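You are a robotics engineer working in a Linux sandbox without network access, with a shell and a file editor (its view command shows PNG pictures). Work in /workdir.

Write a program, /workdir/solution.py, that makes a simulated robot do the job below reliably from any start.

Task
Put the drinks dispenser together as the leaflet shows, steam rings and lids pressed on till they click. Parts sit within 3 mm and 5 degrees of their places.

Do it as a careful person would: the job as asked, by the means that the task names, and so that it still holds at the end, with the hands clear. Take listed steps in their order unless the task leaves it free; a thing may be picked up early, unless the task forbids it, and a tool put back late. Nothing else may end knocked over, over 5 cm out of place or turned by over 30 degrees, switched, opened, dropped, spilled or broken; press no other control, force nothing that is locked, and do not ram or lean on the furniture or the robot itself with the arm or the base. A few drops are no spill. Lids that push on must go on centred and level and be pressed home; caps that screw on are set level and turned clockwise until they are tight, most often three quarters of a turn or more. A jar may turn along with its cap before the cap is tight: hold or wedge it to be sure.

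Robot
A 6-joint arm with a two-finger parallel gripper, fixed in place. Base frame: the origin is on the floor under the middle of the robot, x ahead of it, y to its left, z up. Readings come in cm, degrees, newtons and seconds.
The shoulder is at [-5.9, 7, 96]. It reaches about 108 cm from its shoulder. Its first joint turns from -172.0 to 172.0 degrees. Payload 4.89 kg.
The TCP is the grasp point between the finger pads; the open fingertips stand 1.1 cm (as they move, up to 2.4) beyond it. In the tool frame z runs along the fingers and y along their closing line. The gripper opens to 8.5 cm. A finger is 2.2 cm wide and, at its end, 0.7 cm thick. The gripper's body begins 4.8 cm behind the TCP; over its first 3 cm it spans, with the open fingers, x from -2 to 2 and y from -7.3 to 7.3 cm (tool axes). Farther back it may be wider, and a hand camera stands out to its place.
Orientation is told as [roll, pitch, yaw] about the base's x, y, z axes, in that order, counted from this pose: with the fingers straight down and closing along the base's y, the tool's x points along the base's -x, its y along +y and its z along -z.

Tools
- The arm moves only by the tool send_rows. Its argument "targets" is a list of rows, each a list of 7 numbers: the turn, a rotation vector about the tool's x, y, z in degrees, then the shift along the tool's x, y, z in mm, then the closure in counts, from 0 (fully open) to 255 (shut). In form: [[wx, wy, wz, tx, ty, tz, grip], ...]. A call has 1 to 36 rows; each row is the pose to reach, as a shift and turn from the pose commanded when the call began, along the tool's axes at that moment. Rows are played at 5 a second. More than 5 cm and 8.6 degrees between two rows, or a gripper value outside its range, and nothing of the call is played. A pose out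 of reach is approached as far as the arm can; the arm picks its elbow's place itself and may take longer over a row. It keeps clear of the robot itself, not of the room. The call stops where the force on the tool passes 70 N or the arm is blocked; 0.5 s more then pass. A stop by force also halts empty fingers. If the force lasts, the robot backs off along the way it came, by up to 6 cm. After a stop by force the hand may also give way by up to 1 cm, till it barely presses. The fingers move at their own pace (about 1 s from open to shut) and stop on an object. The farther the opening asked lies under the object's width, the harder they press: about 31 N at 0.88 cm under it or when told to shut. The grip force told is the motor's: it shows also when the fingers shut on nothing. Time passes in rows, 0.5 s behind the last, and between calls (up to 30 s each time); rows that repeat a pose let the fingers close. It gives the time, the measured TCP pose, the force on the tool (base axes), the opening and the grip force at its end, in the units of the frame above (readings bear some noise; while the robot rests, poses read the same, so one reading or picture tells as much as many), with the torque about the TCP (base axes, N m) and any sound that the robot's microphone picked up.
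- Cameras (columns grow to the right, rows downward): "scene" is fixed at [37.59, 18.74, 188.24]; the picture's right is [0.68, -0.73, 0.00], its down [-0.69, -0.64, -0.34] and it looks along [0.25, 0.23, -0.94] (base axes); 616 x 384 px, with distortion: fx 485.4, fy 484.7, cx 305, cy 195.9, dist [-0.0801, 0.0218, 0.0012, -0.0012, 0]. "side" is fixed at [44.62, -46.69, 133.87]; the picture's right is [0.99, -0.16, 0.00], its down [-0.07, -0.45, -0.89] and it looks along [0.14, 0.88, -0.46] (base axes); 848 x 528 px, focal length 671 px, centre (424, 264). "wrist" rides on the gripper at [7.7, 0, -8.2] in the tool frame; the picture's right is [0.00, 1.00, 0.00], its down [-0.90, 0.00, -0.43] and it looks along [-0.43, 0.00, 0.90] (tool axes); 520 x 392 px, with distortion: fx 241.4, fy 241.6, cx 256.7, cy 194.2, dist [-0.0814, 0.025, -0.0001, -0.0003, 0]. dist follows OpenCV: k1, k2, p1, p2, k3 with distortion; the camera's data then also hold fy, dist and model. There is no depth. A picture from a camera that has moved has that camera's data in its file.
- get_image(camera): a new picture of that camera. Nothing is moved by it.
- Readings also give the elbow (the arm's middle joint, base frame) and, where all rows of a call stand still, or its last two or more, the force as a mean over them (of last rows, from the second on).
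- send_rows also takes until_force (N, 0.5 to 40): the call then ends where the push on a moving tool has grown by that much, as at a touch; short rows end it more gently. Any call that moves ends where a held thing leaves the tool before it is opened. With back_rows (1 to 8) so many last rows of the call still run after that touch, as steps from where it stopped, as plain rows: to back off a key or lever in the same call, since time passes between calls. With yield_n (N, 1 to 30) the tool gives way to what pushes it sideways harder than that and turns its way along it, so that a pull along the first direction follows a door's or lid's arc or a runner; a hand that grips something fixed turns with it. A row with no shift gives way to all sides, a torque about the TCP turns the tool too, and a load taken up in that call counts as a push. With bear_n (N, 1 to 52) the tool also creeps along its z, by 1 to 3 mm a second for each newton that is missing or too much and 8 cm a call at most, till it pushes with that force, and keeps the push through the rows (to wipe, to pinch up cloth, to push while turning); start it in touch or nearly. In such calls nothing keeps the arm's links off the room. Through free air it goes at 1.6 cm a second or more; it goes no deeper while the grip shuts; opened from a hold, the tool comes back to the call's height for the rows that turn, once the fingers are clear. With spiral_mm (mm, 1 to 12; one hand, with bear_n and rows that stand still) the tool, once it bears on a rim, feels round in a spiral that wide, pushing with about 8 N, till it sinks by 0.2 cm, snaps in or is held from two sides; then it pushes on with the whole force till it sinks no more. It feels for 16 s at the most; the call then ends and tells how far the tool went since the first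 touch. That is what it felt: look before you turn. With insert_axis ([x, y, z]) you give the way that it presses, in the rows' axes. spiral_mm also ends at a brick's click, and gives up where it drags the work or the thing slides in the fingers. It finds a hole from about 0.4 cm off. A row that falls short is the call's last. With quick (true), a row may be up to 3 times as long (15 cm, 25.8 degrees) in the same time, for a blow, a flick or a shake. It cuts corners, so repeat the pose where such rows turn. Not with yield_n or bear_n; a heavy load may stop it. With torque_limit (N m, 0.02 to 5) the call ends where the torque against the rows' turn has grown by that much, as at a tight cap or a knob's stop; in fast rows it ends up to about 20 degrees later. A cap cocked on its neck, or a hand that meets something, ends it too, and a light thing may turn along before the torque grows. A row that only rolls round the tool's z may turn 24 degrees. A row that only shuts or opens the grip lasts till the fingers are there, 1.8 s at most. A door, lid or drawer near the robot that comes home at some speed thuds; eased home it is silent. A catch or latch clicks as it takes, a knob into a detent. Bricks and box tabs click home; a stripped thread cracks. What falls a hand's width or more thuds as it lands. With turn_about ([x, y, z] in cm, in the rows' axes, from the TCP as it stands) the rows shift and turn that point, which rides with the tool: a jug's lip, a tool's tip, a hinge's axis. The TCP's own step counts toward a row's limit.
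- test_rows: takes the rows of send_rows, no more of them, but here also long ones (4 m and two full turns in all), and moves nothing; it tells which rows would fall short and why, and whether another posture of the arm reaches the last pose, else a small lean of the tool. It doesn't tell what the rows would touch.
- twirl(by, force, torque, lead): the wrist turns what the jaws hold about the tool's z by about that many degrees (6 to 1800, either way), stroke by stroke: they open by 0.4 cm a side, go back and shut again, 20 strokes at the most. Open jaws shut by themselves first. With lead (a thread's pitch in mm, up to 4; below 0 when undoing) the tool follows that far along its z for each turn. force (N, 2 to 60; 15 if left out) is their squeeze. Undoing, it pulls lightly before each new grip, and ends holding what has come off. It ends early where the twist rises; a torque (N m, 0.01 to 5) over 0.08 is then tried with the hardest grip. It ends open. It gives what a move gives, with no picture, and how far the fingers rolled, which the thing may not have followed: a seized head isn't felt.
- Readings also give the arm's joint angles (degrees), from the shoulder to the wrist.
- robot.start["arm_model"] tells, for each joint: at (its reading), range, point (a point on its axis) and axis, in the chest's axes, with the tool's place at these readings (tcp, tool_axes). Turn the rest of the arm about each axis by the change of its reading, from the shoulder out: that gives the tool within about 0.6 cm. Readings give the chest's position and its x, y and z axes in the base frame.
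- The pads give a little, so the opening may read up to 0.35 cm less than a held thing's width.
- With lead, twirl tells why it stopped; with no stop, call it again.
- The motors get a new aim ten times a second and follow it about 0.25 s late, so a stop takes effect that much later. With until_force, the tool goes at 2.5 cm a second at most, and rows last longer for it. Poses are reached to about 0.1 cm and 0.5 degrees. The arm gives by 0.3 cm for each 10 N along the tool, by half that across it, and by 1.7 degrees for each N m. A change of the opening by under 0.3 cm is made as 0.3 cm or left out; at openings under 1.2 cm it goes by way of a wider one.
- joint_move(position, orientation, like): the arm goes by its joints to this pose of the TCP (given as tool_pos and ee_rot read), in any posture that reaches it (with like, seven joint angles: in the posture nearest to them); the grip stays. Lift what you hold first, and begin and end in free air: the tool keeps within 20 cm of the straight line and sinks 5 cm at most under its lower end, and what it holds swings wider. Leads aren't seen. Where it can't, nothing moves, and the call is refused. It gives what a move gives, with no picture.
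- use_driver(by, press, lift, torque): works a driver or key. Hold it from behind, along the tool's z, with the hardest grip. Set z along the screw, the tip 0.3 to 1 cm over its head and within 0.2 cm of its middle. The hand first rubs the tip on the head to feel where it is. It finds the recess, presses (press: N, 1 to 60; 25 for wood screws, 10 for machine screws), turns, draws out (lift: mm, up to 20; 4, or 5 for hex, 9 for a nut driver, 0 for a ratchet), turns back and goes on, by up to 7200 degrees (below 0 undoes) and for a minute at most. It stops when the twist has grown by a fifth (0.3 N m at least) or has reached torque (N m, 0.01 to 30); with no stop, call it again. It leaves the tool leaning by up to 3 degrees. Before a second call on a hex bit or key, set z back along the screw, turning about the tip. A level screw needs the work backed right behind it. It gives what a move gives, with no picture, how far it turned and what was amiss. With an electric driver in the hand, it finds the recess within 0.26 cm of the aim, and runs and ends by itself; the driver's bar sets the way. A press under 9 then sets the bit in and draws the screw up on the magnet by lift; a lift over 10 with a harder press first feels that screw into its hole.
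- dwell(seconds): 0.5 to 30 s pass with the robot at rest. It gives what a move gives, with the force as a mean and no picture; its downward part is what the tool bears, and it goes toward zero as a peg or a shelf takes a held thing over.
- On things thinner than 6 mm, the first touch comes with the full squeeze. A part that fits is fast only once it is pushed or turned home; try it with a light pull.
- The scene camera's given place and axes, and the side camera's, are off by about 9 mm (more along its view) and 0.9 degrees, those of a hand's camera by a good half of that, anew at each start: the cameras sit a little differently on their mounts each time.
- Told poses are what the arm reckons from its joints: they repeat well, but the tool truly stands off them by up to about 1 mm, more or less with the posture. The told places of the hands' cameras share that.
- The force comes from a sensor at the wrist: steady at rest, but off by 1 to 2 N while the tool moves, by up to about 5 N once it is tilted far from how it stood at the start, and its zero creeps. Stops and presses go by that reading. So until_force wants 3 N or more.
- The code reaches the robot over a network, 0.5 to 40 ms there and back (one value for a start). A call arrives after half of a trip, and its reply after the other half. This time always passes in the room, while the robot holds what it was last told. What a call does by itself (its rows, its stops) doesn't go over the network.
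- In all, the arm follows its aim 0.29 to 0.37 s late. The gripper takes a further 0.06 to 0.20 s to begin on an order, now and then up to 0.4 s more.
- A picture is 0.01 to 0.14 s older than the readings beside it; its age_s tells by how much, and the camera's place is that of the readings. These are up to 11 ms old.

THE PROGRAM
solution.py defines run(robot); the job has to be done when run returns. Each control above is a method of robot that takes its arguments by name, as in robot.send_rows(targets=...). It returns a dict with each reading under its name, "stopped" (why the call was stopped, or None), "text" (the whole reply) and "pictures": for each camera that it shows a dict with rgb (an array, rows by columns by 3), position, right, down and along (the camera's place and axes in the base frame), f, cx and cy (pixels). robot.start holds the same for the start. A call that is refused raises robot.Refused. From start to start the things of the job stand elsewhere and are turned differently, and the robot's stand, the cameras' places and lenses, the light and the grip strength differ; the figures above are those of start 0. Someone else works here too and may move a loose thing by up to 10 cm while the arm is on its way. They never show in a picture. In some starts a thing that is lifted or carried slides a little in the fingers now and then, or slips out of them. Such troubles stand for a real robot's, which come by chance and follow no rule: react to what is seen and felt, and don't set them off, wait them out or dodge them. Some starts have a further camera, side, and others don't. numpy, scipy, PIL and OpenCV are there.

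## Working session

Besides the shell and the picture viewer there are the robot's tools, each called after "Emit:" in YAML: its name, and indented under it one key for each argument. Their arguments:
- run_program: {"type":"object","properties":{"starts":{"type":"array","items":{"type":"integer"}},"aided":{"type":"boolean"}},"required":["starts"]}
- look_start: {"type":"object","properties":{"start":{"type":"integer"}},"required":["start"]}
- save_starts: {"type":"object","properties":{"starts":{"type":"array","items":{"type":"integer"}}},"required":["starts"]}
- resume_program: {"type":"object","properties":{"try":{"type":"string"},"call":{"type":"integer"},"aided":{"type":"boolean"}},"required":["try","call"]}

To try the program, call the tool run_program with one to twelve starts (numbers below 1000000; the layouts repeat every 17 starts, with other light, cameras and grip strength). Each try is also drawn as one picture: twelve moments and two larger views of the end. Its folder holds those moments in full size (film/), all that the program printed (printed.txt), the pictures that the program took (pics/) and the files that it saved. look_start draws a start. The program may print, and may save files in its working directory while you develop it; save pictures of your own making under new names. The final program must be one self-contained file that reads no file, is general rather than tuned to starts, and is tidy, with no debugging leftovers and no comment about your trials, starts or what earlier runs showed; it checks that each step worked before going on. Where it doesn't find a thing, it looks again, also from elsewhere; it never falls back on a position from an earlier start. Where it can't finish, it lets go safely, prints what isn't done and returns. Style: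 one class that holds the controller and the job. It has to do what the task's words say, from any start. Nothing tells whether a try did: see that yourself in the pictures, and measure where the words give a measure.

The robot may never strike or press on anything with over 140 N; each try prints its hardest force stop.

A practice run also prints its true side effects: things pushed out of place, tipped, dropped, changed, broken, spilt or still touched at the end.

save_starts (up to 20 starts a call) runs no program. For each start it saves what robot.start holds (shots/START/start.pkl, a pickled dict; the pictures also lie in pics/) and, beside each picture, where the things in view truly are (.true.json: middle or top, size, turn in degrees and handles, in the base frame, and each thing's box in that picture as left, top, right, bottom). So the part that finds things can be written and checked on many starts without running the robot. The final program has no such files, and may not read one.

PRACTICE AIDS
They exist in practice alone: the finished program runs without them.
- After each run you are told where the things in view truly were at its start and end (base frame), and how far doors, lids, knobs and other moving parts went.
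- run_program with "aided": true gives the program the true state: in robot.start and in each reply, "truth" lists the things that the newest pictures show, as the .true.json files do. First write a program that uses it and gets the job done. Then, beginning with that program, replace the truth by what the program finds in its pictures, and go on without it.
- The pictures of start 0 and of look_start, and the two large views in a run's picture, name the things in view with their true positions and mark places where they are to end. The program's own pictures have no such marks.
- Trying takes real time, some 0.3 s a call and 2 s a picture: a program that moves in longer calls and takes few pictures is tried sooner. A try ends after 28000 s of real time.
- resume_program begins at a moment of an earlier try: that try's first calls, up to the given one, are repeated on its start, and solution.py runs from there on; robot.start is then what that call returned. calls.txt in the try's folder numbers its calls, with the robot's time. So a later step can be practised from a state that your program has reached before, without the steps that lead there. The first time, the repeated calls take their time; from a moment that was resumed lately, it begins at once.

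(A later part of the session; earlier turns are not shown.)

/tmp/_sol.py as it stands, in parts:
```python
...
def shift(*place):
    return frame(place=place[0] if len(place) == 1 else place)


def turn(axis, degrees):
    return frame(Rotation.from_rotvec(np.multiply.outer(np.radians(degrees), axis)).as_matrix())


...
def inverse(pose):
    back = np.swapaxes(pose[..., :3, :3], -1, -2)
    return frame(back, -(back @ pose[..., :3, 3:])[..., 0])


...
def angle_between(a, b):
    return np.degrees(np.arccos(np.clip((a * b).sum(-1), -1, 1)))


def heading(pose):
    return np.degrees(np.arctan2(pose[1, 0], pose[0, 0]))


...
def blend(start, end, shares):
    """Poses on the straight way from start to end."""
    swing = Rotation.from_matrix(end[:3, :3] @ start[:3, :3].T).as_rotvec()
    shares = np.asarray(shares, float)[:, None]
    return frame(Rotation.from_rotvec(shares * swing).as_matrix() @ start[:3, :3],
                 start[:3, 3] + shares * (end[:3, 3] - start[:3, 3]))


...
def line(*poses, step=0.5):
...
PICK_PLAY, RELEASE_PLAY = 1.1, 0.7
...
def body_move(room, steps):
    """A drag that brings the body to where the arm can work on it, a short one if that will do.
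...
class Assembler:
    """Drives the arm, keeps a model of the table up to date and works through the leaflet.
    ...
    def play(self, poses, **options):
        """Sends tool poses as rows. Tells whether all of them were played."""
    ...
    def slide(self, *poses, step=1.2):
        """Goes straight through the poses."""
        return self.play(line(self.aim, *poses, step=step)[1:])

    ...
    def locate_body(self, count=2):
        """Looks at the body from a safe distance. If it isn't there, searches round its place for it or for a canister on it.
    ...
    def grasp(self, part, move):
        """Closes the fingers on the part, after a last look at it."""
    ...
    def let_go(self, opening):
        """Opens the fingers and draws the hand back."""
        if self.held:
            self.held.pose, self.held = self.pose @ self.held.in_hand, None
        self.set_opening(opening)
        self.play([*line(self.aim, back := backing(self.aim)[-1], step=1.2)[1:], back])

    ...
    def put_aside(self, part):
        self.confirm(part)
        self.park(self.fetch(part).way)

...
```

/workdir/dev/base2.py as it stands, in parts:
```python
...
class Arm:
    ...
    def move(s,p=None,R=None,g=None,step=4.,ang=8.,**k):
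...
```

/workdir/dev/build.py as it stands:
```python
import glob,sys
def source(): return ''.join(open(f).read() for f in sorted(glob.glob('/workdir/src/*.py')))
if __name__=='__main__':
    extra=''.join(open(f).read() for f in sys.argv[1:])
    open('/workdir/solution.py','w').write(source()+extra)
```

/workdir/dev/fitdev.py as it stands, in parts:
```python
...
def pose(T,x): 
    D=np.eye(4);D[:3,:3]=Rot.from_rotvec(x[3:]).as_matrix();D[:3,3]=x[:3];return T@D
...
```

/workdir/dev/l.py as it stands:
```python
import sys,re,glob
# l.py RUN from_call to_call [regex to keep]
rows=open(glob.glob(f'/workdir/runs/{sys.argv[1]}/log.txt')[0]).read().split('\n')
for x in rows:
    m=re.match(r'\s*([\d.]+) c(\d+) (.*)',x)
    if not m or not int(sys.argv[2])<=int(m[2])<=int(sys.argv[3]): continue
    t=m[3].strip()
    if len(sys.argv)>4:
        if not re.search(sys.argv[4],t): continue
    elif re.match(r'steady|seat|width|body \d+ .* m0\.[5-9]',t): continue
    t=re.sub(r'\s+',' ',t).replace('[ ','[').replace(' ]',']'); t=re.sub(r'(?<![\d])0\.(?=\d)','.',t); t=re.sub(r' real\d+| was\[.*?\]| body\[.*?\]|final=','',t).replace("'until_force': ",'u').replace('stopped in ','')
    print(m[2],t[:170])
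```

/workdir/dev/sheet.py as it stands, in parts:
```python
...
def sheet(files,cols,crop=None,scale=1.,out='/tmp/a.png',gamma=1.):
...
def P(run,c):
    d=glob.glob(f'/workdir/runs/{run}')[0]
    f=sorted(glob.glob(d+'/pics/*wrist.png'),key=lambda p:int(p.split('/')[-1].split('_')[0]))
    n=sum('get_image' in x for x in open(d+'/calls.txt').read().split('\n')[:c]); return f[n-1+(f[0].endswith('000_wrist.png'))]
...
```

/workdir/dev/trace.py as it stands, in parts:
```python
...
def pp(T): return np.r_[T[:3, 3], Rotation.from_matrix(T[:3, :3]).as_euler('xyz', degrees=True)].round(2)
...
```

Emit:
run_program:
  starts: [4,6,8,12,13,14,15]
  aided: true

```text
start 4: the program ran to its end; ended at 1325 s after 657 calls; force stops 0; side effects: none; picture: runs/024_start4/film.png
truly, at the start (base frame, cm): drinks dispenser body middle [61.7, 53.6, 81.9], turned -133.0 degrees; drip pan middle [92.5, 40.9, 75.7], turned -45.0 degrees; drip grid middle [84.3, 34.1, 75.5], turned -45.0 degrees; red nozzle middle [72.2, 47.3, 75.2], turned -133.0 degrees; mixing funnel middle [73.1, 35.6, 76.7], turned -45.0 degrees; orange canister middle [55.2, 75.0, 78.3], turned -45.0 degrees; powder stirrer middle [24.8, 85.6, 75.3], turned -119.0 degrees; red nozzle middle [104.8, 30.2, 75.2], turned -99.0 degrees; mixing funnel middle [79.5, 29.3, 76.7], turned -45.0 degrees; cocoa canister middle [48.8, 81.3, 78.3], turned -45.0 degrees; powder stirrer middle [38.5, 72.1, 77.8], turned -139.0 degrees; red nozzle middle [97.6, 24.2, 75.6], turned 90.0 degrees; mixing funnel middle [85.8, 22.9, 76.7], turned -45.0 degrees; tea canister middle [45.2, 93.7, 78.3], turned -150.0 degrees; powder stirrer middle [47.3, 67.1, 77.8], turned -45.0 degrees; steam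 ring middle [68.3, 30.8, 75.7], turned -45.0 degrees
truly, at the end (base frame, cm): drinks dispenser body middle [64.6, 53.4, 81.9], turned -118.0 degrees; drip pan middle [58.2, 56.6, 75.9], turned -118.0 degrees; drip grid middle [60.2, 55.6, 76.5], turned -118.0 degrees; mixing funnel middle [64.4, 62.4, 87.4], turned -142.0 degrees; orange canister middle [69.1, 59.9, 92.3], turned -118.0 degrees; powder stirrer middle [64.4, 44.5, 92.2], turned -28.0 degrees; red nozzle middle [56.9, 48.7, 85.1], turned -57.0 degrees; mixing funnel middle [60.5, 55.4, 87.4], turned -2.0 degrees; cocoa canister middle [65.4, 52.9, 92.3], turned -118.0 degrees; powder stirrer middle [67.9, 51.5, 92.2], turned 153.0 degrees; red nozzle middle [60.5, 55.4, 85.1], turned 111.0 degrees; mixing funnel middle [56.9, 48.7, 87.4], turned -14.0 degrees; tea canister middle [61.9, 45.9, 92.3], turned -118.0 degrees; powder stirrer middle [71.7, 58.5, 92.2], turned -28.0 degrees; steam ring middle [64.4, 62.4, 89.2], turned -15.0 degrees; orange canister lid middle [71.6, 58.6, 96.3], turned 62.0 degrees
The dispenser is assembled.
t1325 real2117 cpu118 rss246

start 6: the program ran to its end; ended at 1162 s after 584 calls; force stops 0; side effects: none; picture: runs/024_start6/film.png
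truly, at the start (base frame, cm): drinks dispenser body middle [60.4, 48.6, 81.9], turned -152.0 degrees; drip pan middle [85.4, 33.8, 75.7], turned -45.0 degrees; drip grid middle [77.2, 27.0, 75.5], turned -45.0 degrees; red nozzle middle [74.1, 39.5, 76.6], turned -45.0 degrees; mixing funnel middle [66.0, 28.6, 76.7], turned -45.0 degrees; orange canister middle [48.1, 68.6, 78.3], turned -45.0 degrees; powder stirrer middle [21.9, 81.5, 76.8], turned 48.0 degrees; red nozzle middle [89.6, 16.3, 75.6], turned 38.0 degrees; mixing funnel middle [72.4, 22.2, 76.7], turned -45.0 degrees; cocoa canister middle [41.7, 75.0, 78.3], turned -45.0 degrees; powder stirrer middle [33.8, 67.0, 77.8], turned -45.0 degrees; red nozzle middle [95.5, 17.6, 75.6], turned -42.0 degrees; mixing funnel middle [78.8, 15.8, 76.7], turned -45.0 degrees; tea canister middle [35.4, 81.3, 78.3], turned -45.0 degrees; powder stirrer middle [42.6, 52.1, 76.8], turned 137.0 degrees; steam ring middle [61.1, 21.9, 75.7], turned 50.0 degrees
truly, at the end (base frame, cm): drinks dispenser body middle [57.6, 48.5, 81.9], turned -159.0 degrees; drip pan middle [55.0, 55.2, 75.9], turned -159.0 degrees; drip grid middle [55.9, 53.1, 76.5], turned 21.0 degrees; mixing funnel middle [63.3, 55.4, 87.4], turned -28.0 degrees; orange canister middle [65.3, 50.3, 92.3], turned -159.0 degrees; powder stirrer middle [59.0, 45.0, 92.2], turned 21.0 degrees; red nozzle middle [56.0, 52.7, 85.1], turned 66.0 degrees; mixing funnel middle [55.9, 52.6, 87.4], turned -24.0 degrees; cocoa canister middle [58.0, 47.6, 92.3], turned -159.0 degrees; powder stirrer middle [66.4, 47.8, 92.2], turned -69.0 degrees; red nozzle middle [48.9, 49.9, 85.1], turned 94.0 degrees; mixing funnel middle [48.9, 49.9, 87.4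], turned -3.0 degrees; tea canister middle [50.7, 44.8, 92.3], turned -159.0 degrees; powder stirrer middle [51.6, 42.1, 92.2], turned 110.0 degrees; steam ring middle [63.3, 55.4, 89.2], turned 70.0 degrees; orange canister lid middle [66.3, 47.7, 96.3], turned -159.0 degrees
The dispenser is assembled.
t1162 real1782 cpu89 rss245 6:no hold on the part

start 8: the program ran to its end; ended at 1235 s after 647 calls; force stops 0; side effects: none; picture: runs/024_start8/film.png
truly, at the start (base frame, cm): drinks dispenser body middle [60.4, 45.5, 81.9], turned -42.0 degrees; drip pan middle [86.3, 27.1, 75.7], turned -50.0 degrees; drip grid middle [77.6, 21.0, 75.5], turned -50.0 degrees; red nozzle middle [75.5, 33.7, 76.6], turned -50.0 degrees; mixing funnel middle [89.3, 8.1, 76.2], turned -145.0 degrees; orange canister middle [48.1, 61.5, 78.3], turned -45.0 degrees; powder stirrer middle [29.8, 74.9, 77.8], turned -52.0 degrees; red nozzle middle [78.9, 29.7, 76.6], turned -50.0 degrees; mixing funnel middle [72.4, 16.6, 76.7], turned -50.0 degrees; cocoa canister middle [41.7, 67.9, 78.3], turned -45.0 degrees; powder stirrer middle [33.8, 60.0, 77.8], turned -45.0 degrees; red nozzle middle [87.8, 19.2, 76.6], turned -50.0 degrees; mixing funnel middle [78.2, 9.7, 76.7], turned -50.0 degrees; tea canister middle [39.9, 79.2, 78.3], turned 156.0 degrees; powder stirrer middle [43.8, 51.9, 77.8], turned 40.0 degrees; steam ring middle [63.3, 18.4, 75.7], turned 147.0 degrees
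truly, at the end (base frame, cm): drinks dispenser body middle [60.4, 45.5, 81.9], turned -42.0 degrees; drip pan middle [55.6, 40.2, 75.9], turned -42.0 degrees; drip grid middle [57.2, 41.9, 76.5], turned 138.0 degrees; red nozzle middle [51.6, 47.4, 85.1], turned -27.0 degrees; mixing funnel middle [63.2, 36.9, 87.4], turned -80.0 degrees; orange canister middle [55.4, 51.5, 92.3], turned -42.0 degrees; powder stirrer middle [68.9, 43.1, 92.2], turned -132.0 degrees; red nozzle middle [57.4, 42.1, 85.1], turned -19.0 degrees; mixing funnel middle [51.5, 47.5, 87.4], turned -25.0 degrees; cocoa canister middle [61.2, 46.3, 92.3], turned -42.0 degrees; powder stirrer middle [63.1, 48.4, 92.2], turned -42.0 degrees; red nozzle middle [63.2, 36.9, 85.1], turned -28.0 degrees; mixing funnel middle [57.3, 42.0, 87.4], turned -22.0 degrees; tea canister middle [67.0, 41.1, 92.3], turned -42.0 degrees; powder stirrer middle [57.3, 53.6, 92.2], turned 47.0 degrees; steam ring middle [51.5, 47.5, 89.2], turned 170.0 degrees
The dispenser is assembled.
t1235 real1873 cpu103 rss247 4:the part slipped out; 13:the part didn't go in; 17:the part didn't go in; 19:the part slipped out

start 12: the program ran to its end; ended at 930 s after 484 calls; force stops 0; side effects: none; picture: runs/024_start12/film.png
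truly, at the start (base frame, cm): drinks dispenser body middle [56.0, 46.2, 81.9], turned -46.0 degrees; drip pan middle [80.5, 28.8, 75.7], turned -44.0 degrees; drip grid middle [72.5, 21.8, 75.5], turned -44.0 degrees; red nozzle middle [69.1, 34.2, 76.6], turned -44.0 degrees; mixing funnel middle [61.3, 23.1, 76.7], turned -44.0 degrees; orange canister middle [44.5, 65.6, 78.3], turned -44.0 degrees; powder stirrer middle [17.6, 77.4, 76.8], turned 130.0 degrees; red nozzle middle [74.3, 11.8, 76.6], turned 8.0 degrees; mixing funnel middle [89.8, 15.8, 75.7], turned 9.0 degrees; cocoa canister middle [38.1, 72.0, 78.3], turned -44.0 degrees; powder stirrer middle [30.2, 64.0, 77.8], turned -44.0 degrees; red nozzle middle [88.0, 12.5, 75.2], turned 19.0 degrees; mixing funnel middle [74.8, 0.8, 75.7], turned 137.0 degrees; tea canister middle [31.6, 78.3, 78.3], turned -44.0 degrees; powder stirrer middle [36.6, 57.7, 77.8], turned -44.0 degrees; steam ring middle [56.6, 18.2, 75.7], turned -44.0 degrees
truly, at the end (base frame, cm): drinks dispenser body middle [56.0, 46.2, 81.9], turned -46.0 degrees; drip pan middle [50.8, 41.2, 75.9], turned -46.0 degrees; drip grid middle [52.3, 42.6, 76.9], turned -46.0 degrees; red nozzle middle [47.3, 48.6, 85.1], turned -28.0 degrees; mixing funnel middle [47.4, 48.6, 87.4], turned -15.0 degrees; orange canister middle [51.4, 52.5, 92.3], turned -46.0 degrees; powder stirrer middle [64.1, 43.2, 92.2], turned 44.0 degrees; red nozzle middle [52.7, 43.0, 85.1], turned 41.0 degrees; mixing funnel middle [52.6, 43.0, 87.4], turned 63.0 degrees; cocoa canister middle [56.7, 46.9, 92.3], turned -46.0 degrees; powder stirrer middle [58.7, 48.9, 92.2], turned -46.0 degrees; red nozzle middle [58.1, 37.4, 85.1], turned 88.0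 degrees; mixing funnel middle [58.1, 37.3, 87.4], turned -163.0 degrees; tea canister middle [62.1, 41.3, 92.3], turned -46.0 degrees; powder stirrer middle [53.5, 54.4, 92.2], turned -46.0 degrees; steam ring middle [47.4, 48.6, 89.2], turned -5.0 degrees
The dispenser is assembled.
t930 real1648 cpu80 rss243

start 13: the program ran to its end; ended at 883 s after 474 calls; force stops 0; side effects: none; picture: runs/024_start13/film.png
truly, at the start (base frame, cm): drinks dispenser body middle [66.1, 49.5, 81.9], turned -50.0 degrees; drip pan middle [92.5, 33.8, 75.7], turned -45.0 degrees; drip grid middle [84.3, 27.0, 75.5], turned -45.0 degrees; red nozzle middle [83.1, 43.1, 76.6], turned 54.0 degrees; mixing funnel middle [73.1, 28.6, 76.7], turned -45.0 degrees; orange canister middle [55.2, 68.6, 78.3], turned -45.0 degrees; powder stirrer middle [29.2, 80.0, 76.8], turned 150.0 degrees; red nozzle middle [90.8, 9.8, 75.6], turned 155.0 degrees; mixing funnel middle [79.5, 22.2, 76.7], turned -45.0 degrees; cocoa canister middle [48.8, 75.0, 78.3], turned -45.0 degrees; powder stirrer middle [40.9, 67.0, 77.8], turned -45.0 degrees; red nozzle middle [87.0, 6.3, 75.6], turned 156.0 degrees; mixing funnel middle [103.2, 23.5, 75.7], turned -125.0 degrees; tea canister middle [42.4, 81.3, 78.3], turned -45.0 degrees; powder stirrer middle [44.6, 61.0, 77.8], turned 72.0 degrees; steam ring middle [68.3, 23.8, 75.7], turned -45.0 degrees
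truly, at the end (base frame, cm): drinks dispenser body middle [66.1, 49.5, 81.9], turned -50.0 degrees; drip pan middle [60.5, 44.9, 75.9], turned -50.0 degrees; drip grid middle [62.2, 46.4, 76.5], turned -50.0 degrees; red nozzle middle [57.7, 52.6, 85.1], turned 57.0 degrees; mixing funnel middle [57.8, 52.5, 87.4], turned -17.0 degrees; orange canister middle [62.0, 56.2, 92.3], turned -50.0 degrees; powder stirrer middle [74.1, 46.0, 92.2], turned 129.0 degrees; red nozzle middle [62.7, 46.6, 85.1], turned -169.0 degrees; mixing funnel middle [62.7, 46.6, 87.4], turned -28.0 degrees; cocoa canister middle [66.9, 50.2, 92.3], turned -50.0 degrees; powder stirrer middle [69.1, 51.9, 92.2], turned -50.0 degrees; red nozzle middle [67.6, 40.7, 85.1], turned 175.0 degrees; mixing funnel middle [67.6, 40.7, 87.4], turned -110.0 degrees; tea canister middle [72.0, 44.3, 92.3], turned -50.0 degrees; powder stirrer middle [64.1, 58.0, 92.2], turned 40.0 degrees; steam ring middle [57.8, 52.5, 89.2], turned -12.0 degrees
The dispenser is assembled.
t883 real1553 cpu66 rss246

start 14: the program ran to its end; ended at 959 s after 506 calls; force stops 0; side effects: none; picture: runs/024_start14/film.png
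truly, at the start (base frame, cm): drinks dispenser body middle [57.6, 50.3, 81.9], turned -51.0 degrees; drip pan middle [81.9, 30.3, 75.7], turned -45.0 degrees; drip grid middle [73.7, 23.5, 75.5], turned -45.0 degrees; red nozzle middle [69.4, 38.7, 76.6], turned -120.0 degrees; mixing funnel middle [62.5, 25.0, 76.7], turned -45.0 degrees; orange canister middle [44.5, 65.1, 78.3], turned -45.0 degrees; powder stirrer middle [24.0, 80.0, 76.8], turned 141.0 degrees; red nozzle middle [89.8, 16.8, 75.6], turned -122.0 degrees; mixing funnel middle [68.9, 18.7, 76.7], turned -45.0 degrees; cocoa canister middle [38.2, 71.4, 78.3], turned -45.0 degrees; powder stirrer middle [28.2, 62.4, 77.8], turned -137.0 degrees; red nozzle middle [74.9, 11.1, 76.6], turned 48.0 degrees; mixing funnel middle [81.6, 8.6, 75.7], turned -107.0 degrees; tea canister middle [31.8, 77.8, 78.3], turned -45.0 degrees; powder stirrer middle [40.8, 36.8, 76.8], turned 64.0 degrees; steam ring middle [57.7, 20.2, 75.7], turned -45.0 degrees
truly, at the end (base frame, cm): drinks dispenser body middle [57.6, 50.3, 81.9], turned -51.0 degrees; drip pan middle [52.1, 45.8, 75.9], turned -51.0 degrees; drip grid middle [53.8, 47.2, 76.5], turned -51.0 degrees; red nozzle middle [49.2, 53.7, 85.1], turned -97.0 degrees; mixing funnel middle [49.2, 53.7, 87.4], turned -17.0 degrees; orange canister middle [53.7, 57.1, 92.3], turned -51.0 degrees; powder stirrer middle [65.6, 46.8, 92.2], turned 129.0 degrees; red nozzle middle [59.1, 41.5, 85.1], turned -97.0 degrees; mixing funnel middle [54.1, 47.4, 87.4], turned -24.0 degrees; cocoa canister middle [58.5, 51.0, 92.3], turned -51.0 degrees; powder stirrer middle [60.7, 52.8, 92.2], turned -141.0 degrees; red nozzle middle [54.1, 47.4, 85.1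], turned 82.0 degrees; mixing funnel middle [59.1, 41.5, 87.4], turned -50.0 degrees; tea canister middle [63.4, 45.1, 92.3], turned -51.0 degrees; powder stirrer middle [55.8, 58.8, 92.2], turned 41.0 degrees; steam ring middle [49.2, 53.7, 89.2], turned -7.0 degrees
The dispenser is assembled.
t959 real1672 cpu75 rss247 1:no hold on the part

start 15: the program ran to its end; ended at 693 s after 394 calls; force stops 0; side effects: none; picture: runs/024_start15/film.png
truly, at the start (base frame, cm): drinks dispenser body middle [69.6, 61.1, 81.9], turned 153.0 degrees; drip pan middle [92.5, 40.9, 75.7], turned -45.0 degrees; drip grid middle [84.3, 34.1, 75.5], turned -45.0 degrees; red nozzle middle [81.2, 46.5, 76.6], turned -45.0 degrees; mixing funnel middle [73.1, 35.6, 76.7], turned -45.0 degrees; orange canister middle [55.2, 75.7, 78.3], turned -45.0 degrees; powder stirrer middle [30.5, 87.3, 76.8], turned -12.0 degrees; red nozzle middle [84.9, 42.8, 76.6], turned -45.0 degrees; mixing funnel middle [79.5, 29.3, 76.7], turned -45.0 degrees; cocoa canister middle [48.8, 82.0, 78.3], turned -45.0 degrees; powder stirrer middle [40.9, 74.1, 77.8], turned -45.0 degrees; red nozzle middle [100.5, 28.1, 75.6], turned 141.0 degrees; mixing funnel middle [94.7, 21.8, 75.7], turned 87.0 degrees; tea canister middle [42.4, 88.4, 78.3], turned -45.0 degrees; powder stirrer middle [36.8, 59.3, 77.8], turned -121.0 degrees; steam ring middle [68.3, 30.8, 75.7], turned -45.0 degrees
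truly, at the end (base frame, cm): drinks dispenser body middle [68.5, 60.2, 81.9], turned 168.0 degrees; drip pan middle [92.5, 40.9, 75.7], turned -45.0 degrees; drip grid middle [84.3, 34.1, 75.5], turned -45.0 degrees; red nozzle middle [81.2, 46.5, 76.6], turned -45.0 degrees; mixing funnel middle [73.1, 35.6, 76.7], turned -45.0 degrees; orange canister middle [55.2, 75.7, 78.3], turned -45.0 degrees; powder stirrer middle [30.5, 87.3, 76.8], turned -12.0 degrees; red nozzle middle [84.9, 42.8, 76.6], turned -45.0 degrees; mixing funnel middle [79.5, 29.3, 76.7], turned -45.0 degrees; cocoa canister middle [48.8, 82.0, 78.3], turned -45.0 degrees; powder stirrer middle [40.9, 74.1, 77.8], turned -45.0 degrees; red nozzle middle [100.5, 28.1, 75.6], turned 141.0 degrees; mixing funnel middle [94.7, 21.8, 75.7], turned 87.0 degrees; tea canister middle [42.4, 88.4, 78.3], turned -45.0 degrees; powder stirrer middle [36.8, 59.3, 77.8], turned -121.0 degrees; steam ring middle [68.3, 30.8, 75.7], turned -45.0 degrees
ABORT
t693 real1201 cpu108 rss247 0:no grip on the part; 0:no grip on the part; 0:no grip on the part; 0:no grip on the part; 0:no grip on the part; 0:no grip on the part; 0:no grip on the part; 0:no grip on the part; 0:no grip on the part; 0:no grip on the part; 0:no grip on the part; 0:no grip on the part; 0:no grip on the part
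```

```bash
cd /workdir; python dev/l.py 024_start12 0 999 | awk '/step 1 /{f=1} /step 2/{f=0} f' | cut -c1-190; python dev/l.py 024_start12 0 999 'grid' | tail -3;  echo; python dev/l.py 024_start15 0 110 . | cut -c1-190 | head -50
```

```text
60 == step 1 drip grid
65 refit grid v2 m.64 e16.0 g.64 flat [-0. -.01 -0.] true[.05 -.01 .08]
65 located grid m.64 [72.43 21.83 75.42] tilt0 true[.07 -.03 .08]
65 grasp grid grey False cost15.1 w5.6 lean0 phi0 st60
69 refit grid v1 m.58 e8.9 g.58 flat [-.03 -.03 -0.] true[.09 -0. .08] #4
69 neighbour nozzle [0. 0. 0.] m.00 true[.08 .01 .12]
76 hold grid m.51 w5.61 [-.01 -.07 -.02] [.01 -.26 .41] true[.01 .02 .05] #5
78 > {u5} row 7: touch [-.2 .3 .9]
78 feel short .19 [.04 -.02 -.18]
80 == step 1 drip grid
85 refit grid v2 m.60 e12.9 g.60 flat [-.05 -0. 0.] true[.07 .02 .06]
85 located grid m.60 [56.73 36.58 86.14] tilt0 true[.07 .02 .06]
85 grasp grid grey True cost6.5 w5.6 lean52 phi52 st64
89 refit grid v1 m.64 e11.3 g.64 flat [-.15 .02 -0.] true[.22 0. .06] #6
96 body 1 [-.01 -.07 0. -.06] m.39 e1.6
96 hold grid m.57 w5.61 [-0. .02 .01] [-.43 -.1 .74] true[.08 .12 .08] #7
99 lead_in True tool-way [-.03 .02 .01]
105 body 1 [.02 .04 0. -.04] m.26 e.1
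105 refit grid v1 m.67 e8.0 g.67 tilt2 [.11 .01 -.02] true[.07 .05 .02] #8
110 refit grid v1 m.53 e5.3 g.53 tilt2 [.01 -.05 -.01] true[.1 .04 .37] #9
110 home? True [-.02 -.16 -.02 1.92 -.17 -179.91]
105 refit grid v1 m.67 e8.0 g.67 tilt2 [.11 .01 -.02] true[.07 .05 .02] #8
110 refit grid v1 m.53 e5.3 g.53 tilt2 [.01 -.05 -.01] true[.1 .04 .37] #9
483 refit grid v4 m.69 e14.3 g.69 tilt7 [.06 -.03 .15] true[.08 .03 .16]

38 stock True [.09 -.22 -1.33 .19 -.15 -.44] body:.54 leaflet:.91t60 board:.00 board:.00 holder:.79 holder:.71 holder:.82 canister:.64 canister:.67 canister:.67 lid:.72 lid:
38 grasp lid brown False cost.6 w1.0 lean0 phi0 st59
42 refit lid v1 m.63 e4.2 g.63 flat [.01 .06 0.] #1
45 width 1.0
49 body 1 [-.01 .01 0. .07] m.18 e-.5
49 hold lid m.63 w1.0 [.01 0. -0.] [-0. .05 .02] #2
53 grasp body grey 0 cost.0 w6.36 lean10 phi10 st73
57 body 1 [-.02 -.02 -0. .01] m.56 e9.1
59 width 6.33
60 > {} row 13: the held thing left the tool [1.5 .2 -.5]
65 body 2 [.06 .05 -0. -0.] m.18 e-3.4
75 body 7 [-.3 .1 -.04 -12.34] m.36 e9.6
75 body 7 [.18 .18 -.08 .04] m.36 e9.3
75 look_over 0 0
75 grasp body grey 0 cost.0 w6.36 lean10 phi10 st73
79 body 1 [.08 .01 -.01 -.11] m.22 e-.9
89 body 2 [.1 -.13 -.02 .06] m.35 e4.3
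99 body 7 [.14 .09 -.07 .1] m.34 e7.2
99 body 7 [.13 .09 -.07 .1] m.34 e7.2
99 look_over 0 0
99 grasp body grey 0 cost.0 w6.36 lean10 phi10 st73
104 body 1 [.07 .11 -0. -.1] m.28 e.7
```

```bash
cd /workdir; sed -n 58,62p runs/024_start15/calls.txt; cd dev; python -c "
from sheet import *
r='024_start15'
sheet([P(r,57),P(r,63),P(r,65),P(r,69),P(r,79),P(r,89)],3,gamma=.7)"
```

```text
58 122.5 s send_rows
59 123.9 s send_rows
60 127.4 s send_rows
61 129.7 s send_rows
62 131.4 s send_rows
```

View /tmp/a.png

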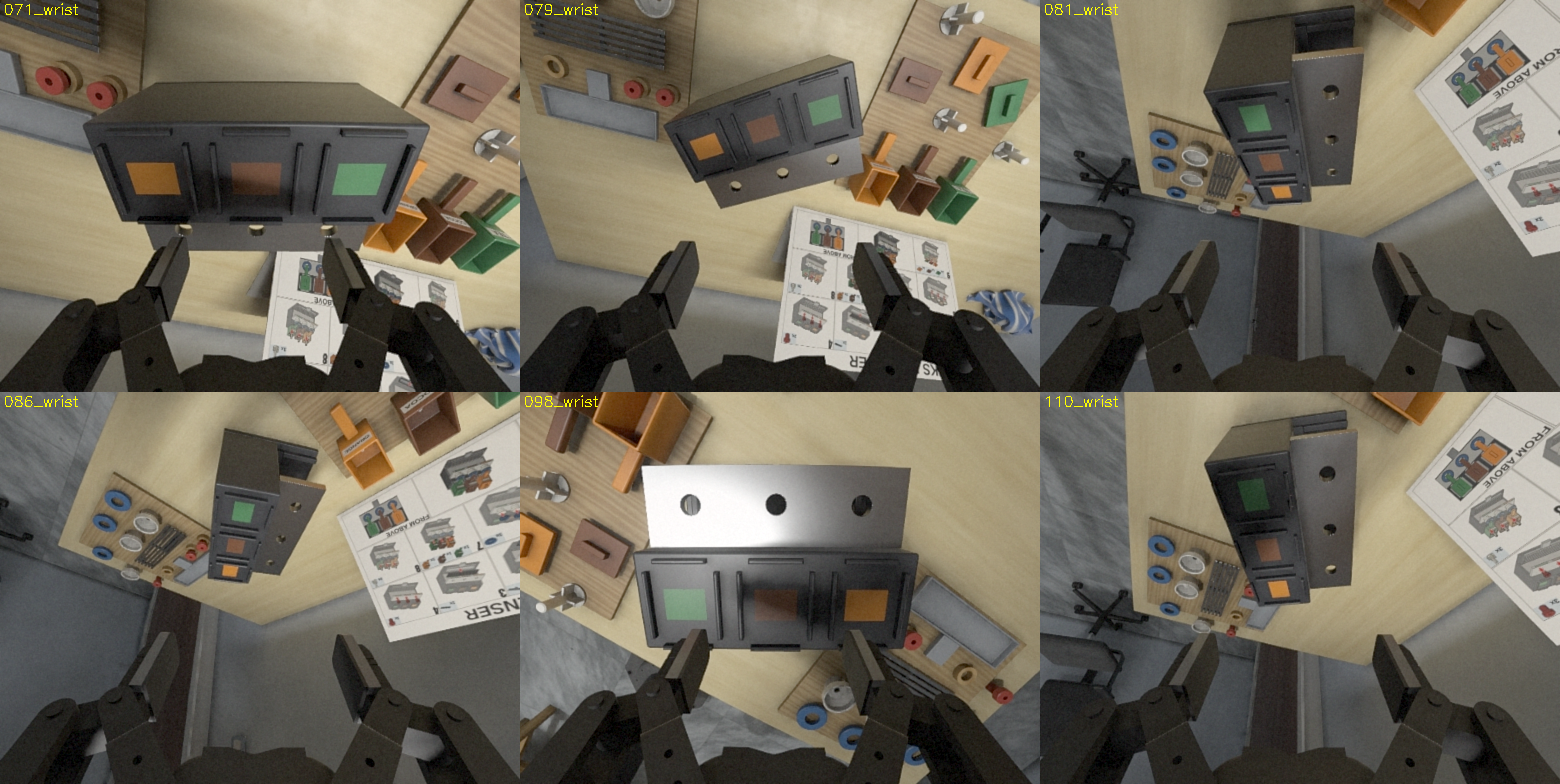

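```bash
cd /workdir; cat > dev/exp1.py <<'EOF'

def _drag(j, steps):
    body = j.room.body; move = body_move(j.room, steps)
    for b in move.blockers: j.put_aside(b)
    print('lean', angle_between((body.pose @ move.grip)[:3, 2], -Z))
    for lift, a, b in ((0.0, 0, .5), (1.1, .5, 1)):
        way = blend(*move.way, [a, b]); way[0] = body.pose
        j.grasp(body, move); P = line(*(shift(lift * Z) @ way @ move.grip), step=0.5)
        try:
            j.slide(P[0], step=.2); print('lift', lift, j.reply['ft_force'], j.reply['moment'], j.width)
            for i in range(1, len(P), 4):
                j.play(P[i:i + 4]); print(i, j.reply['ft_force'], j.reply['moment'], j.width, j.reply['gripper_force'], pp(inverse(j.aim) @ j.pose))
            j.slide(way[1] @ move.grip, step=.1)
        except RuntimeError as e: print(e)
        j.let_go(move.width + PICK_PLAY)
        body.pose = shift(*body.pose[:2, 3], j.room.table.level) @ turn(Z, heading(body.pose)); p = body.pose
        j.locate_body(); print('off', pp(inverse(p) @ body.pose), pp(inverse(way[1]) @ body.pose))
    raise KeyboardInterrupt
Assembler.bring_body_in_reach = _drag
EOF
echo '{"stop":20,"errors":12,"keep":1,"verbose":0,"resume":"/workdir/runs/023_start15/state0.pkl"}' > dev/cfg.json; python dev/build.py dev/trace.py dev/exp1.py; sed -n 35,40p runs/023_start15/calls.txt
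```

```text
35 49.7 s send_rows
36 49.8 s get_image
37 53.1 s send_rows
38 53.1 s get_image
39 84.3 s send_rows
40 84.3 s get_image
```

Emit:
resume_program:
  try: "023_start15"
  call: 37

```text
start 15: the program ran to its end; ended at 167 s after 59 calls; force stops 0; side effects: none; picture: runs/025_start15/film.png
truly, at the start (base frame, cm): drinks dispenser body middle [69.6, 61.1, 81.9], turned 153.0 degrees; drip pan middle [92.5, 40.9, 75.7], turned -45.0 degrees; drip grid middle [84.3, 34.1, 75.5], turned -45.0 degrees; red nozzle middle [81.2, 46.5, 76.6], turned -45.0 degrees; mixing funnel middle [73.1, 35.6, 76.7], turned -45.0 degrees; orange canister middle [55.2, 75.7, 78.3], turned -45.0 degrees; powder stirrer middle [30.5, 87.3, 76.8], turned -12.0 degrees; red nozzle middle [84.9, 42.8, 76.6], turned -45.0 degrees; mixing funnel middle [79.5, 29.3, 76.7], turned -45.0 degrees; cocoa canister middle [48.8, 82.0, 78.3], turned -45.0 degrees; powder stirrer middle [40.9, 74.1, 77.8], turned -45.0 degrees; red nozzle middle [100.5, 28.1, 75.6], turned 141.0 degrees; mixing funnel middle [94.7, 21.8, 75.7], turned 87.0 degrees; tea canister middle [42.4, 88.4, 78.3], turned -45.0 degrees; powder stirrer middle [36.8, 59.3, 77.8], turned -121.0 degrees; steam ring middle [68.3, 30.8, 75.7], turned -45.0 degrees
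truly, at the end (base frame, cm): drinks dispenser body middle [63.5, 55.1, 81.9], turned -117.0 degrees; drip pan middle [92.5, 40.9, 75.7], turned -45.0 degrees; drip grid middle [84.3, 34.1, 75.5], turned -45.0 degrees; red nozzle middle [81.2, 46.5, 76.6], turned -45.0 degrees; mixing funnel middle [73.1, 35.6, 76.7], turned -45.0 degrees; orange canister middle [55.2, 75.7, 78.3], turned -45.0 degrees; powder stirrer middle [30.5, 87.3, 76.8], turned -12.0 degrees; red nozzle middle [84.9, 42.8, 76.6], turned -45.0 degrees; mixing funnel middle [79.5, 29.3, 76.7], turned -45.0 degrees; cocoa canister middle [48.8, 82.0, 78.3], turned -45.0 degrees; powder stirrer middle [40.9, 74.1, 77.8], turned -45.0 degrees; red nozzle middle [100.5, 28.1, 75.6], turned 141.0 degrees; mixing funnel middle [94.7, 21.8, 75.7], turned 87.0 degrees; tea canister middle [42.4, 88.4, 78.3], turned -45.0 degrees; powder stirrer middle [36.8, 59.3, 77.8], turned -121.0 degrees; steam ring middle [68.3, 30.8, 75.7], turned -45.0 degrees
lean 10.08801242211348
lift 0.0 [-1.6, 1.3, -0.6] [-0.41, -0.7, -0.3] 6.33
1 [-5.0, 2.2, -0.4] [0.02, -0.05, -0.68] 6.4 31.6 [-0.05  0.12  0.03  0.   -0.21  1.6 ]
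5 [0.3, 3.0, -0.1] [0.0, 0.17, -0.84] 6.48 34.7 [-0.02  0.06  0.08 -0.02  0.19  1.53]
9 [-3.0, -0.2, -1.0] [0.03, -0.46, -0.79] 6.56 35.8 [-0.03  0.01  0.07 -0.03  0.09  1.56]
13 [0.7, 1.8, -0.3] [-0.27, 0.96, -1.08] 6.6 35.9 [-0.05  0.    0.08 -0.14 -0.01  1.59]
17 [-2.2, 1.5, 0.5] [-0.21, 0.53, -0.67] 6.68 35.7 [-0.01 -0.01  0.06 -0.05 -0.22  1.61]
21 [-0.9, 2.0, -0.4] [0.05, 0.02, -0.82] 6.72 36.0 [ 0.02 -0.05  0.07 -0.13 -0.12  1.78]
off [-0.55  0.35 -0.01 -0.    0.   -9.65] [ -0.45   0.36  -0.01   0.09  -0.02 -10.85]
lift 1.1 [1.0, 0.2, -23.1] [0.02, 0.16, 0.03] 6.33
1 [0.9, -0.5, -23.7] [0.16, 0.17, 0.03] 6.33 31.7 [ 0.01 -0.04  0.71  0.01  0.11 -0.46]
5 [-0.4, 0.3, -23.5] [0.03, -0.02, -0.01] 6.33 31.8 [-0.03 -0.05  0.06  0.35  0.02 -0.18]
9 [1.2, 0.7, -23.8] [-0.01, 0.19, 0.03] 6.33 31.4 [-0.02 -0.05 -0.06  0.15  0.02 -0.1 ]
13 [1.8, 0.5, -23.7] [0.01, 0.3, 0.06] 6.33 31.2 [-0.02 -0.05  0.03 -0.14  0.03  0.07]
17 [1.2, 1.1, -24.2] [-0.07, 0.27, 0.04] 6.33 31.3 [-0.04 -0.   -0.    0.05 -0.07  0.06]
21 [0.9, 1.1, -23.9] [-0.09, 0.18, 0.04] 6.33 31.8 [ 0.01 -0.04 -0.01  0.1   0.03 -0.16]
25 [1.0, 1.2, -23.6] [-0.09, 0.18, 0.04] 6.33 31.3 [-0.05 -0.06  0.02 -0.12 -0.07 -0.18]
off [ 0.02 -0.07 -0.02 -0.   -0.   -0.13] [ 0.04 -0.11 -0.02  0.03 -0.09  0.06]
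ABORT
t167 real110 cpu6 rss113
```

```bash
cd /workdir; for r in runs/02[234]_*; do python dev/l.py $(basename $r) 0 9999 'refit grid v4' | tail -1 | sed "s#^#$(basename $r) #"; done; for r in 024_start4 024_start6; do python dev/l.py $r 0 9999 'grasp body|^body [2-9]' | head -4; done;  for r in runs/02[234]_*; do python dev/l.py $(basename $r) 0 9999 | awk '/step 1 /{f=1} /step 2 /{f=0} f' | tail -3 | tr '\n' '|' | sed "s#^#$(basename $r) #" | cut -c1-230; echo; done
```

```text
022_start0 507 refit grid v4 m.67 e14.2 tilt4 [.05 -.2 .21] true[.11 .26 -.37]
022_start1 583 refit grid v4 m.63 e12.3 tilt1 [.12 -.03 -.17] true[.04 -.05 -.13]
022_start2 526 refit grid v4 m.64 e8.6 tilt4 [.04 -.26 .15] true[.06 .31 -.27]
022_start5 512 refit grid v4 m.57 e4.7 tilt3 [-.24 -.02 -.06] true[.33 .07 -.07]
022_start7 467 refit grid v4 m.71 e14.8 tilt1 [.09 0. -.1] true[.06 .03 -.09]
023_start10 472 refit grid v4 m.63 e10.2 g.63 tilt9 [.01 -.13 .22] true[.21 .28 -.42]
023_start11 535 refit grid v4 m.64 e9.6 g.64 tilt1 [-.01 .04 .05] true[-.06 -.05 -.07]
023_start12 490 refit grid v4 m.65 e11.6 g.65 tilt4 [.19 .13 -.49] true[-.16 -.16 .61]
023_start16 567 refit grid v4 m.67 e10.3 g.67 tilt4 [.06 -.08 .18] true[-.03 .26 -.32]
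023_start3 546 refit grid v4 m.72 e13.5 g.72 tilt2 [.13 -.01 -.16] true[.04 -.02 .11]
023_start4 638 refit grid v4 m.66 e14.8 g.66 tilt3 [-.03 .02 .01] true[.01 -.06 -.15]
023_start6 632 refit grid v4 m.73 e10.2 g.73 tilt1 [.09 -.01 -.06] true[-.13 -.05 -.21]
023_start9 555 refit grid v4 m.69 e9.7 g.69 tilt0 [-.05 -.02 .09] true[.05 -.04 -.08]
024_start12 483 refit grid v4 m.69 e14.3 g.69 tilt7 [.06 -.03 .15] true[.08 .03 .16]
024_start13 473 refit grid v4 m.75 e16.7 g.75 tilt1 [.08 .14 -.08] true[-.02 .04 .03]
024_start14 505 refit grid v4 m.80 e10.8 g.80 tilt4 [.19 .03 .06] true[.07 .03 -.11]
024_start4 656 refit grid v4 m.68 e12.3 g.68 tilt0 [.04 .04 -.14] true[-.1 .04 -.08]
024_start6 583 refit grid v4 m.62 e7.5 g.62 tilt4 [0. -.13 .06] true[.1 .18 -.19]
024_start8 646 refit grid v4 m.70 e14.4 g.70 tilt2 [.08 .12 -.19] true[.04 .07 -.01]
56 grasp body grey 0 cost.0 w6.36 lean0 phi0 st69
72 body 2 [-.03 -.01 -.03 -.23] m.75 e22.6
152 body 4 [.01 .07 .05 -.24] m.57 e15.5
656 body 4 [-.02 -.01 .02 -.11] m.71 e12.0
54 grasp body grey 0 cost.0 w6.36 lean0 phi0 st64
70 body 2 [.01 -.04 -.02 0.] m.65 e18.0
274 body 4 [-.01 .01 -.01 -.13] m.64 e23.0
583 body 4 [-.02 .02 -0. .06] m.61 e9.1
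022_start0 105 refit grid v1 m.79 e10.0 tilt2 [.01 -.02 -.04] true[.06 .01 -.07] #8|110 refit grid v1 m.82 e10.7 tilt1 [-.06 .04 -.01] true[.14 .01 -.12] #9|110 home? True [-.14 -.11 -.01 .76 -.04 179.69]|

022_start1 161 refit grid v1 m.55 e5.7 tilt4 [-.19 -.02 -.03] true[.02 -.03 -.16] #10|166 refit grid v1 m.75 e9.5 tilt1 [-.02 .16 0.] true[.13 -.12 -.24] #11|166 home? True [-.12 -0. 0. -1.22 .6 1.13]|

022_start2 120 refit grid v1 m.70 e10.4 tilt1 [0. -0. -.02] true[-.02 -.01 -.03] #10|125 refit grid v1 m.68 e5.0 tilt1 [-.14 .07 -.01] true[.09 -0. -.07] #11|125 home? True [-.02 .23 -.01 -.69 -.12 -179.86]|

022_start3 192 refit grid v1 m.69 e9.5 tilt2 [-.05 .06 -.08] true[.05 .01 .02] #11|197 refit grid v1 m.57 e3.0 tilt0 [-.01 .02 -0.] true[.15 -.04 -.08] #12|197 home? True [-.08 .12 -.01 .47 .42 .42]|

022_start5 127 body 1 [-.04 -.02 -0. -.06] m.48 e3.1|127 refit grid v1 m.40 e1.1 tilt1 [-.15 -.09 -0.] true[.18 .01 -.28] #9|127 home? True [.05 .24 0. .26 .62 -177.89]|

022_start7 104 refit grid v1 m.78 e10.3 tilt2 [.01 -.03 -.01] true[.02 -.04 -.01] #8|109 refit grid v1 m.80 e10.7 tilt0 [.04 .06 .01] true[.12 .02 -.13] #9|109 home? True [-0. -.01 0. -.2 -.16 -179.76]|

023_start10 108 body 1 [0. .02 -0. .01] m.46 e2.7|108 refit grid v1 m.81 e10.5 g.81 tilt1 [-.08 .01 0.] true[.13 .06 -.12] #9|108 home? True [-.01 -.04 0. -.09 .5 .44]|

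023_start11 535 refit lid v4 m.58 e8.8 g.58 tilt0 [-.04 .03 -.04]|535 refit grid v4 m.64 e9.6 g.64 tilt1 [-.01 .04 .05] true[-.06 -.05 -.07]|535 look_over 20 20|

023_start12 490 refit lid v4 m.66 e10.2 g.66 tilt1 [0. -.01 .08]|490 refit grid v4 m.65 e11.6 g.65 tilt4 [.19 .13 -.49] true[-.16 -.16 .61]|490 look_over 20 19|

023_start13 106 refit grid v1 m.76 e9.7 g.76 tilt2 [.01 .04 .01] true[-.02 -.02 0.] #8|111 refit grid v1 m.82 e10.8 g.82 tilt1 [.01 .05 -0.] true[.06 -.04 -.09] #9|111 home? True [-.17 .06 -.01 -.18 .5 .34]|


023_start16 112 refit grid v1 m.63 e7.2 g.63 tilt2 [.05 -.02 -.04] true[-.12 .07 -0.] #8|117 refit grid v1 m.86 e11.6 g.86 tilt1 [-.03 -.09 -.01] true[-.01 .06 -.18] #9|117 home? True [.02 -.11 -.01 -.45 .45 .81]|

023_start3 164 refit grid v1 m.67 e9.0 g.67 tilt2 [.02 .04 -.01] true[.06 -.02 -.06] #14|169 refit grid v1 m.59 e3.2 g.59 tilt1 [-.02 .06 -0.] true[.18 -.07 -.07] #15|169 home? True [-.05 .07 -.01 -.89 -.63 -179.94]|

023_start4 163 home? False [.18 .24 -.01 .68 .08 .3]|170 refit grid v4 m.71 e21.0 g.71 tilt0 [.21 .04 -.06] true[-.02 .04 -.16]|170 home? True [.06 .16 -.13 -.03 -.1 .03]|

023_start6 137 refit grid v1 m.56 e5.5 g.56 tilt1 [.01 .03 .02] true[.02 .05 -.17] #10|142 refit grid v1 m.60 e3.2 g.60 tilt0 [.01 -.08 0.] true[.04 -.08 -.22] #11|142 home? True [.1 .1 0. -.13 -.01 -.1]|

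023_start8 108 body 1 [.02 0. 0. .03] m.40 e2.0|108 refit grid v1 m.75 e9.4 g.75 tilt2 [0. .02 -.01] true[.07 .03 -.14] #9|108 home? True [.09 .06 -.01 1.36 1.32 178.23]|

023_start9 131 home? False [-.24 .16 -.01 .26 .18 .42]|138 refit grid v4 m.71 e21.5 g.71 tilt0 [-.09 -.09 -.16] true[-.07 -.05 .05]|138 home? True [-.15 .15 -.17 .09 -.18 .43]|

024_start12 105 refit grid v1 m.67 e8.0 g.67 tilt2 [.11 .01 -.02] true[.07 .05 .02] #8|110 refit grid v1 m.53 e5.3 g.53 tilt2 [.01 -.05 -.01] true[.1 .04 .37] #9|110 home? True [-.02 -.16 -.02 1.92 -.17 -179.91]|

024_start13 103 refit grid v1 m.78 e10.0 g.78 tilt2 [.04 .02 .04] true[-.02 -.03 .02] #8|108 refit grid v1 m.80 e10.4 g.80 tilt1 [.03 .03 -.02] true[.01 .09 -.07] #9|108 home? True [-.05 -.02 -.03 -.05 -.69 -178.91]|

024_start14 132 body 1 [0. .04 .01 .01] m.45 e2.5|132 refit grid v1 m.83 e10.9 g.83 tilt1 [-.06 -.01 -.01] true[.2 .01 -.05] #12|132 home? True [-.04 -.12 -.01 1.24 -.66 -179.37]|


024_start4 145 home? False [.29 .13 0. -.47 .07 179.94]|152 refit grid v4 m.71 e21.5 g.71 tilt0 [.22 .13 -.08] true[-.04 -.02 -.2]|152 home? True [.08 .21 -.13 -.37 -.17 -179.88]|

024_start6 153 refit grid v1 m.59 e6.8 g.59 tilt1 [-.01 .09 -.04] true[.06 .03 -.15] #12|158 refit grid v1 m.40 e1.1 g.63 tilt0 [-.01 .02 0.] true[.13 .04 -.16] #13|158 home? True [.07 .12 -0. .25 .22 .29]|

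024_start8 110 body 1 [-.02 .02 0. .01] m.43 e2.3|110 refit grid v1 m.75 e9.5 g.75 tilt2 [.05 -.04 -.01] true[.1 .15 -.13] #9|110 home? True [.05 0. -.01 -1.39 -1.08 -1.34]|
```

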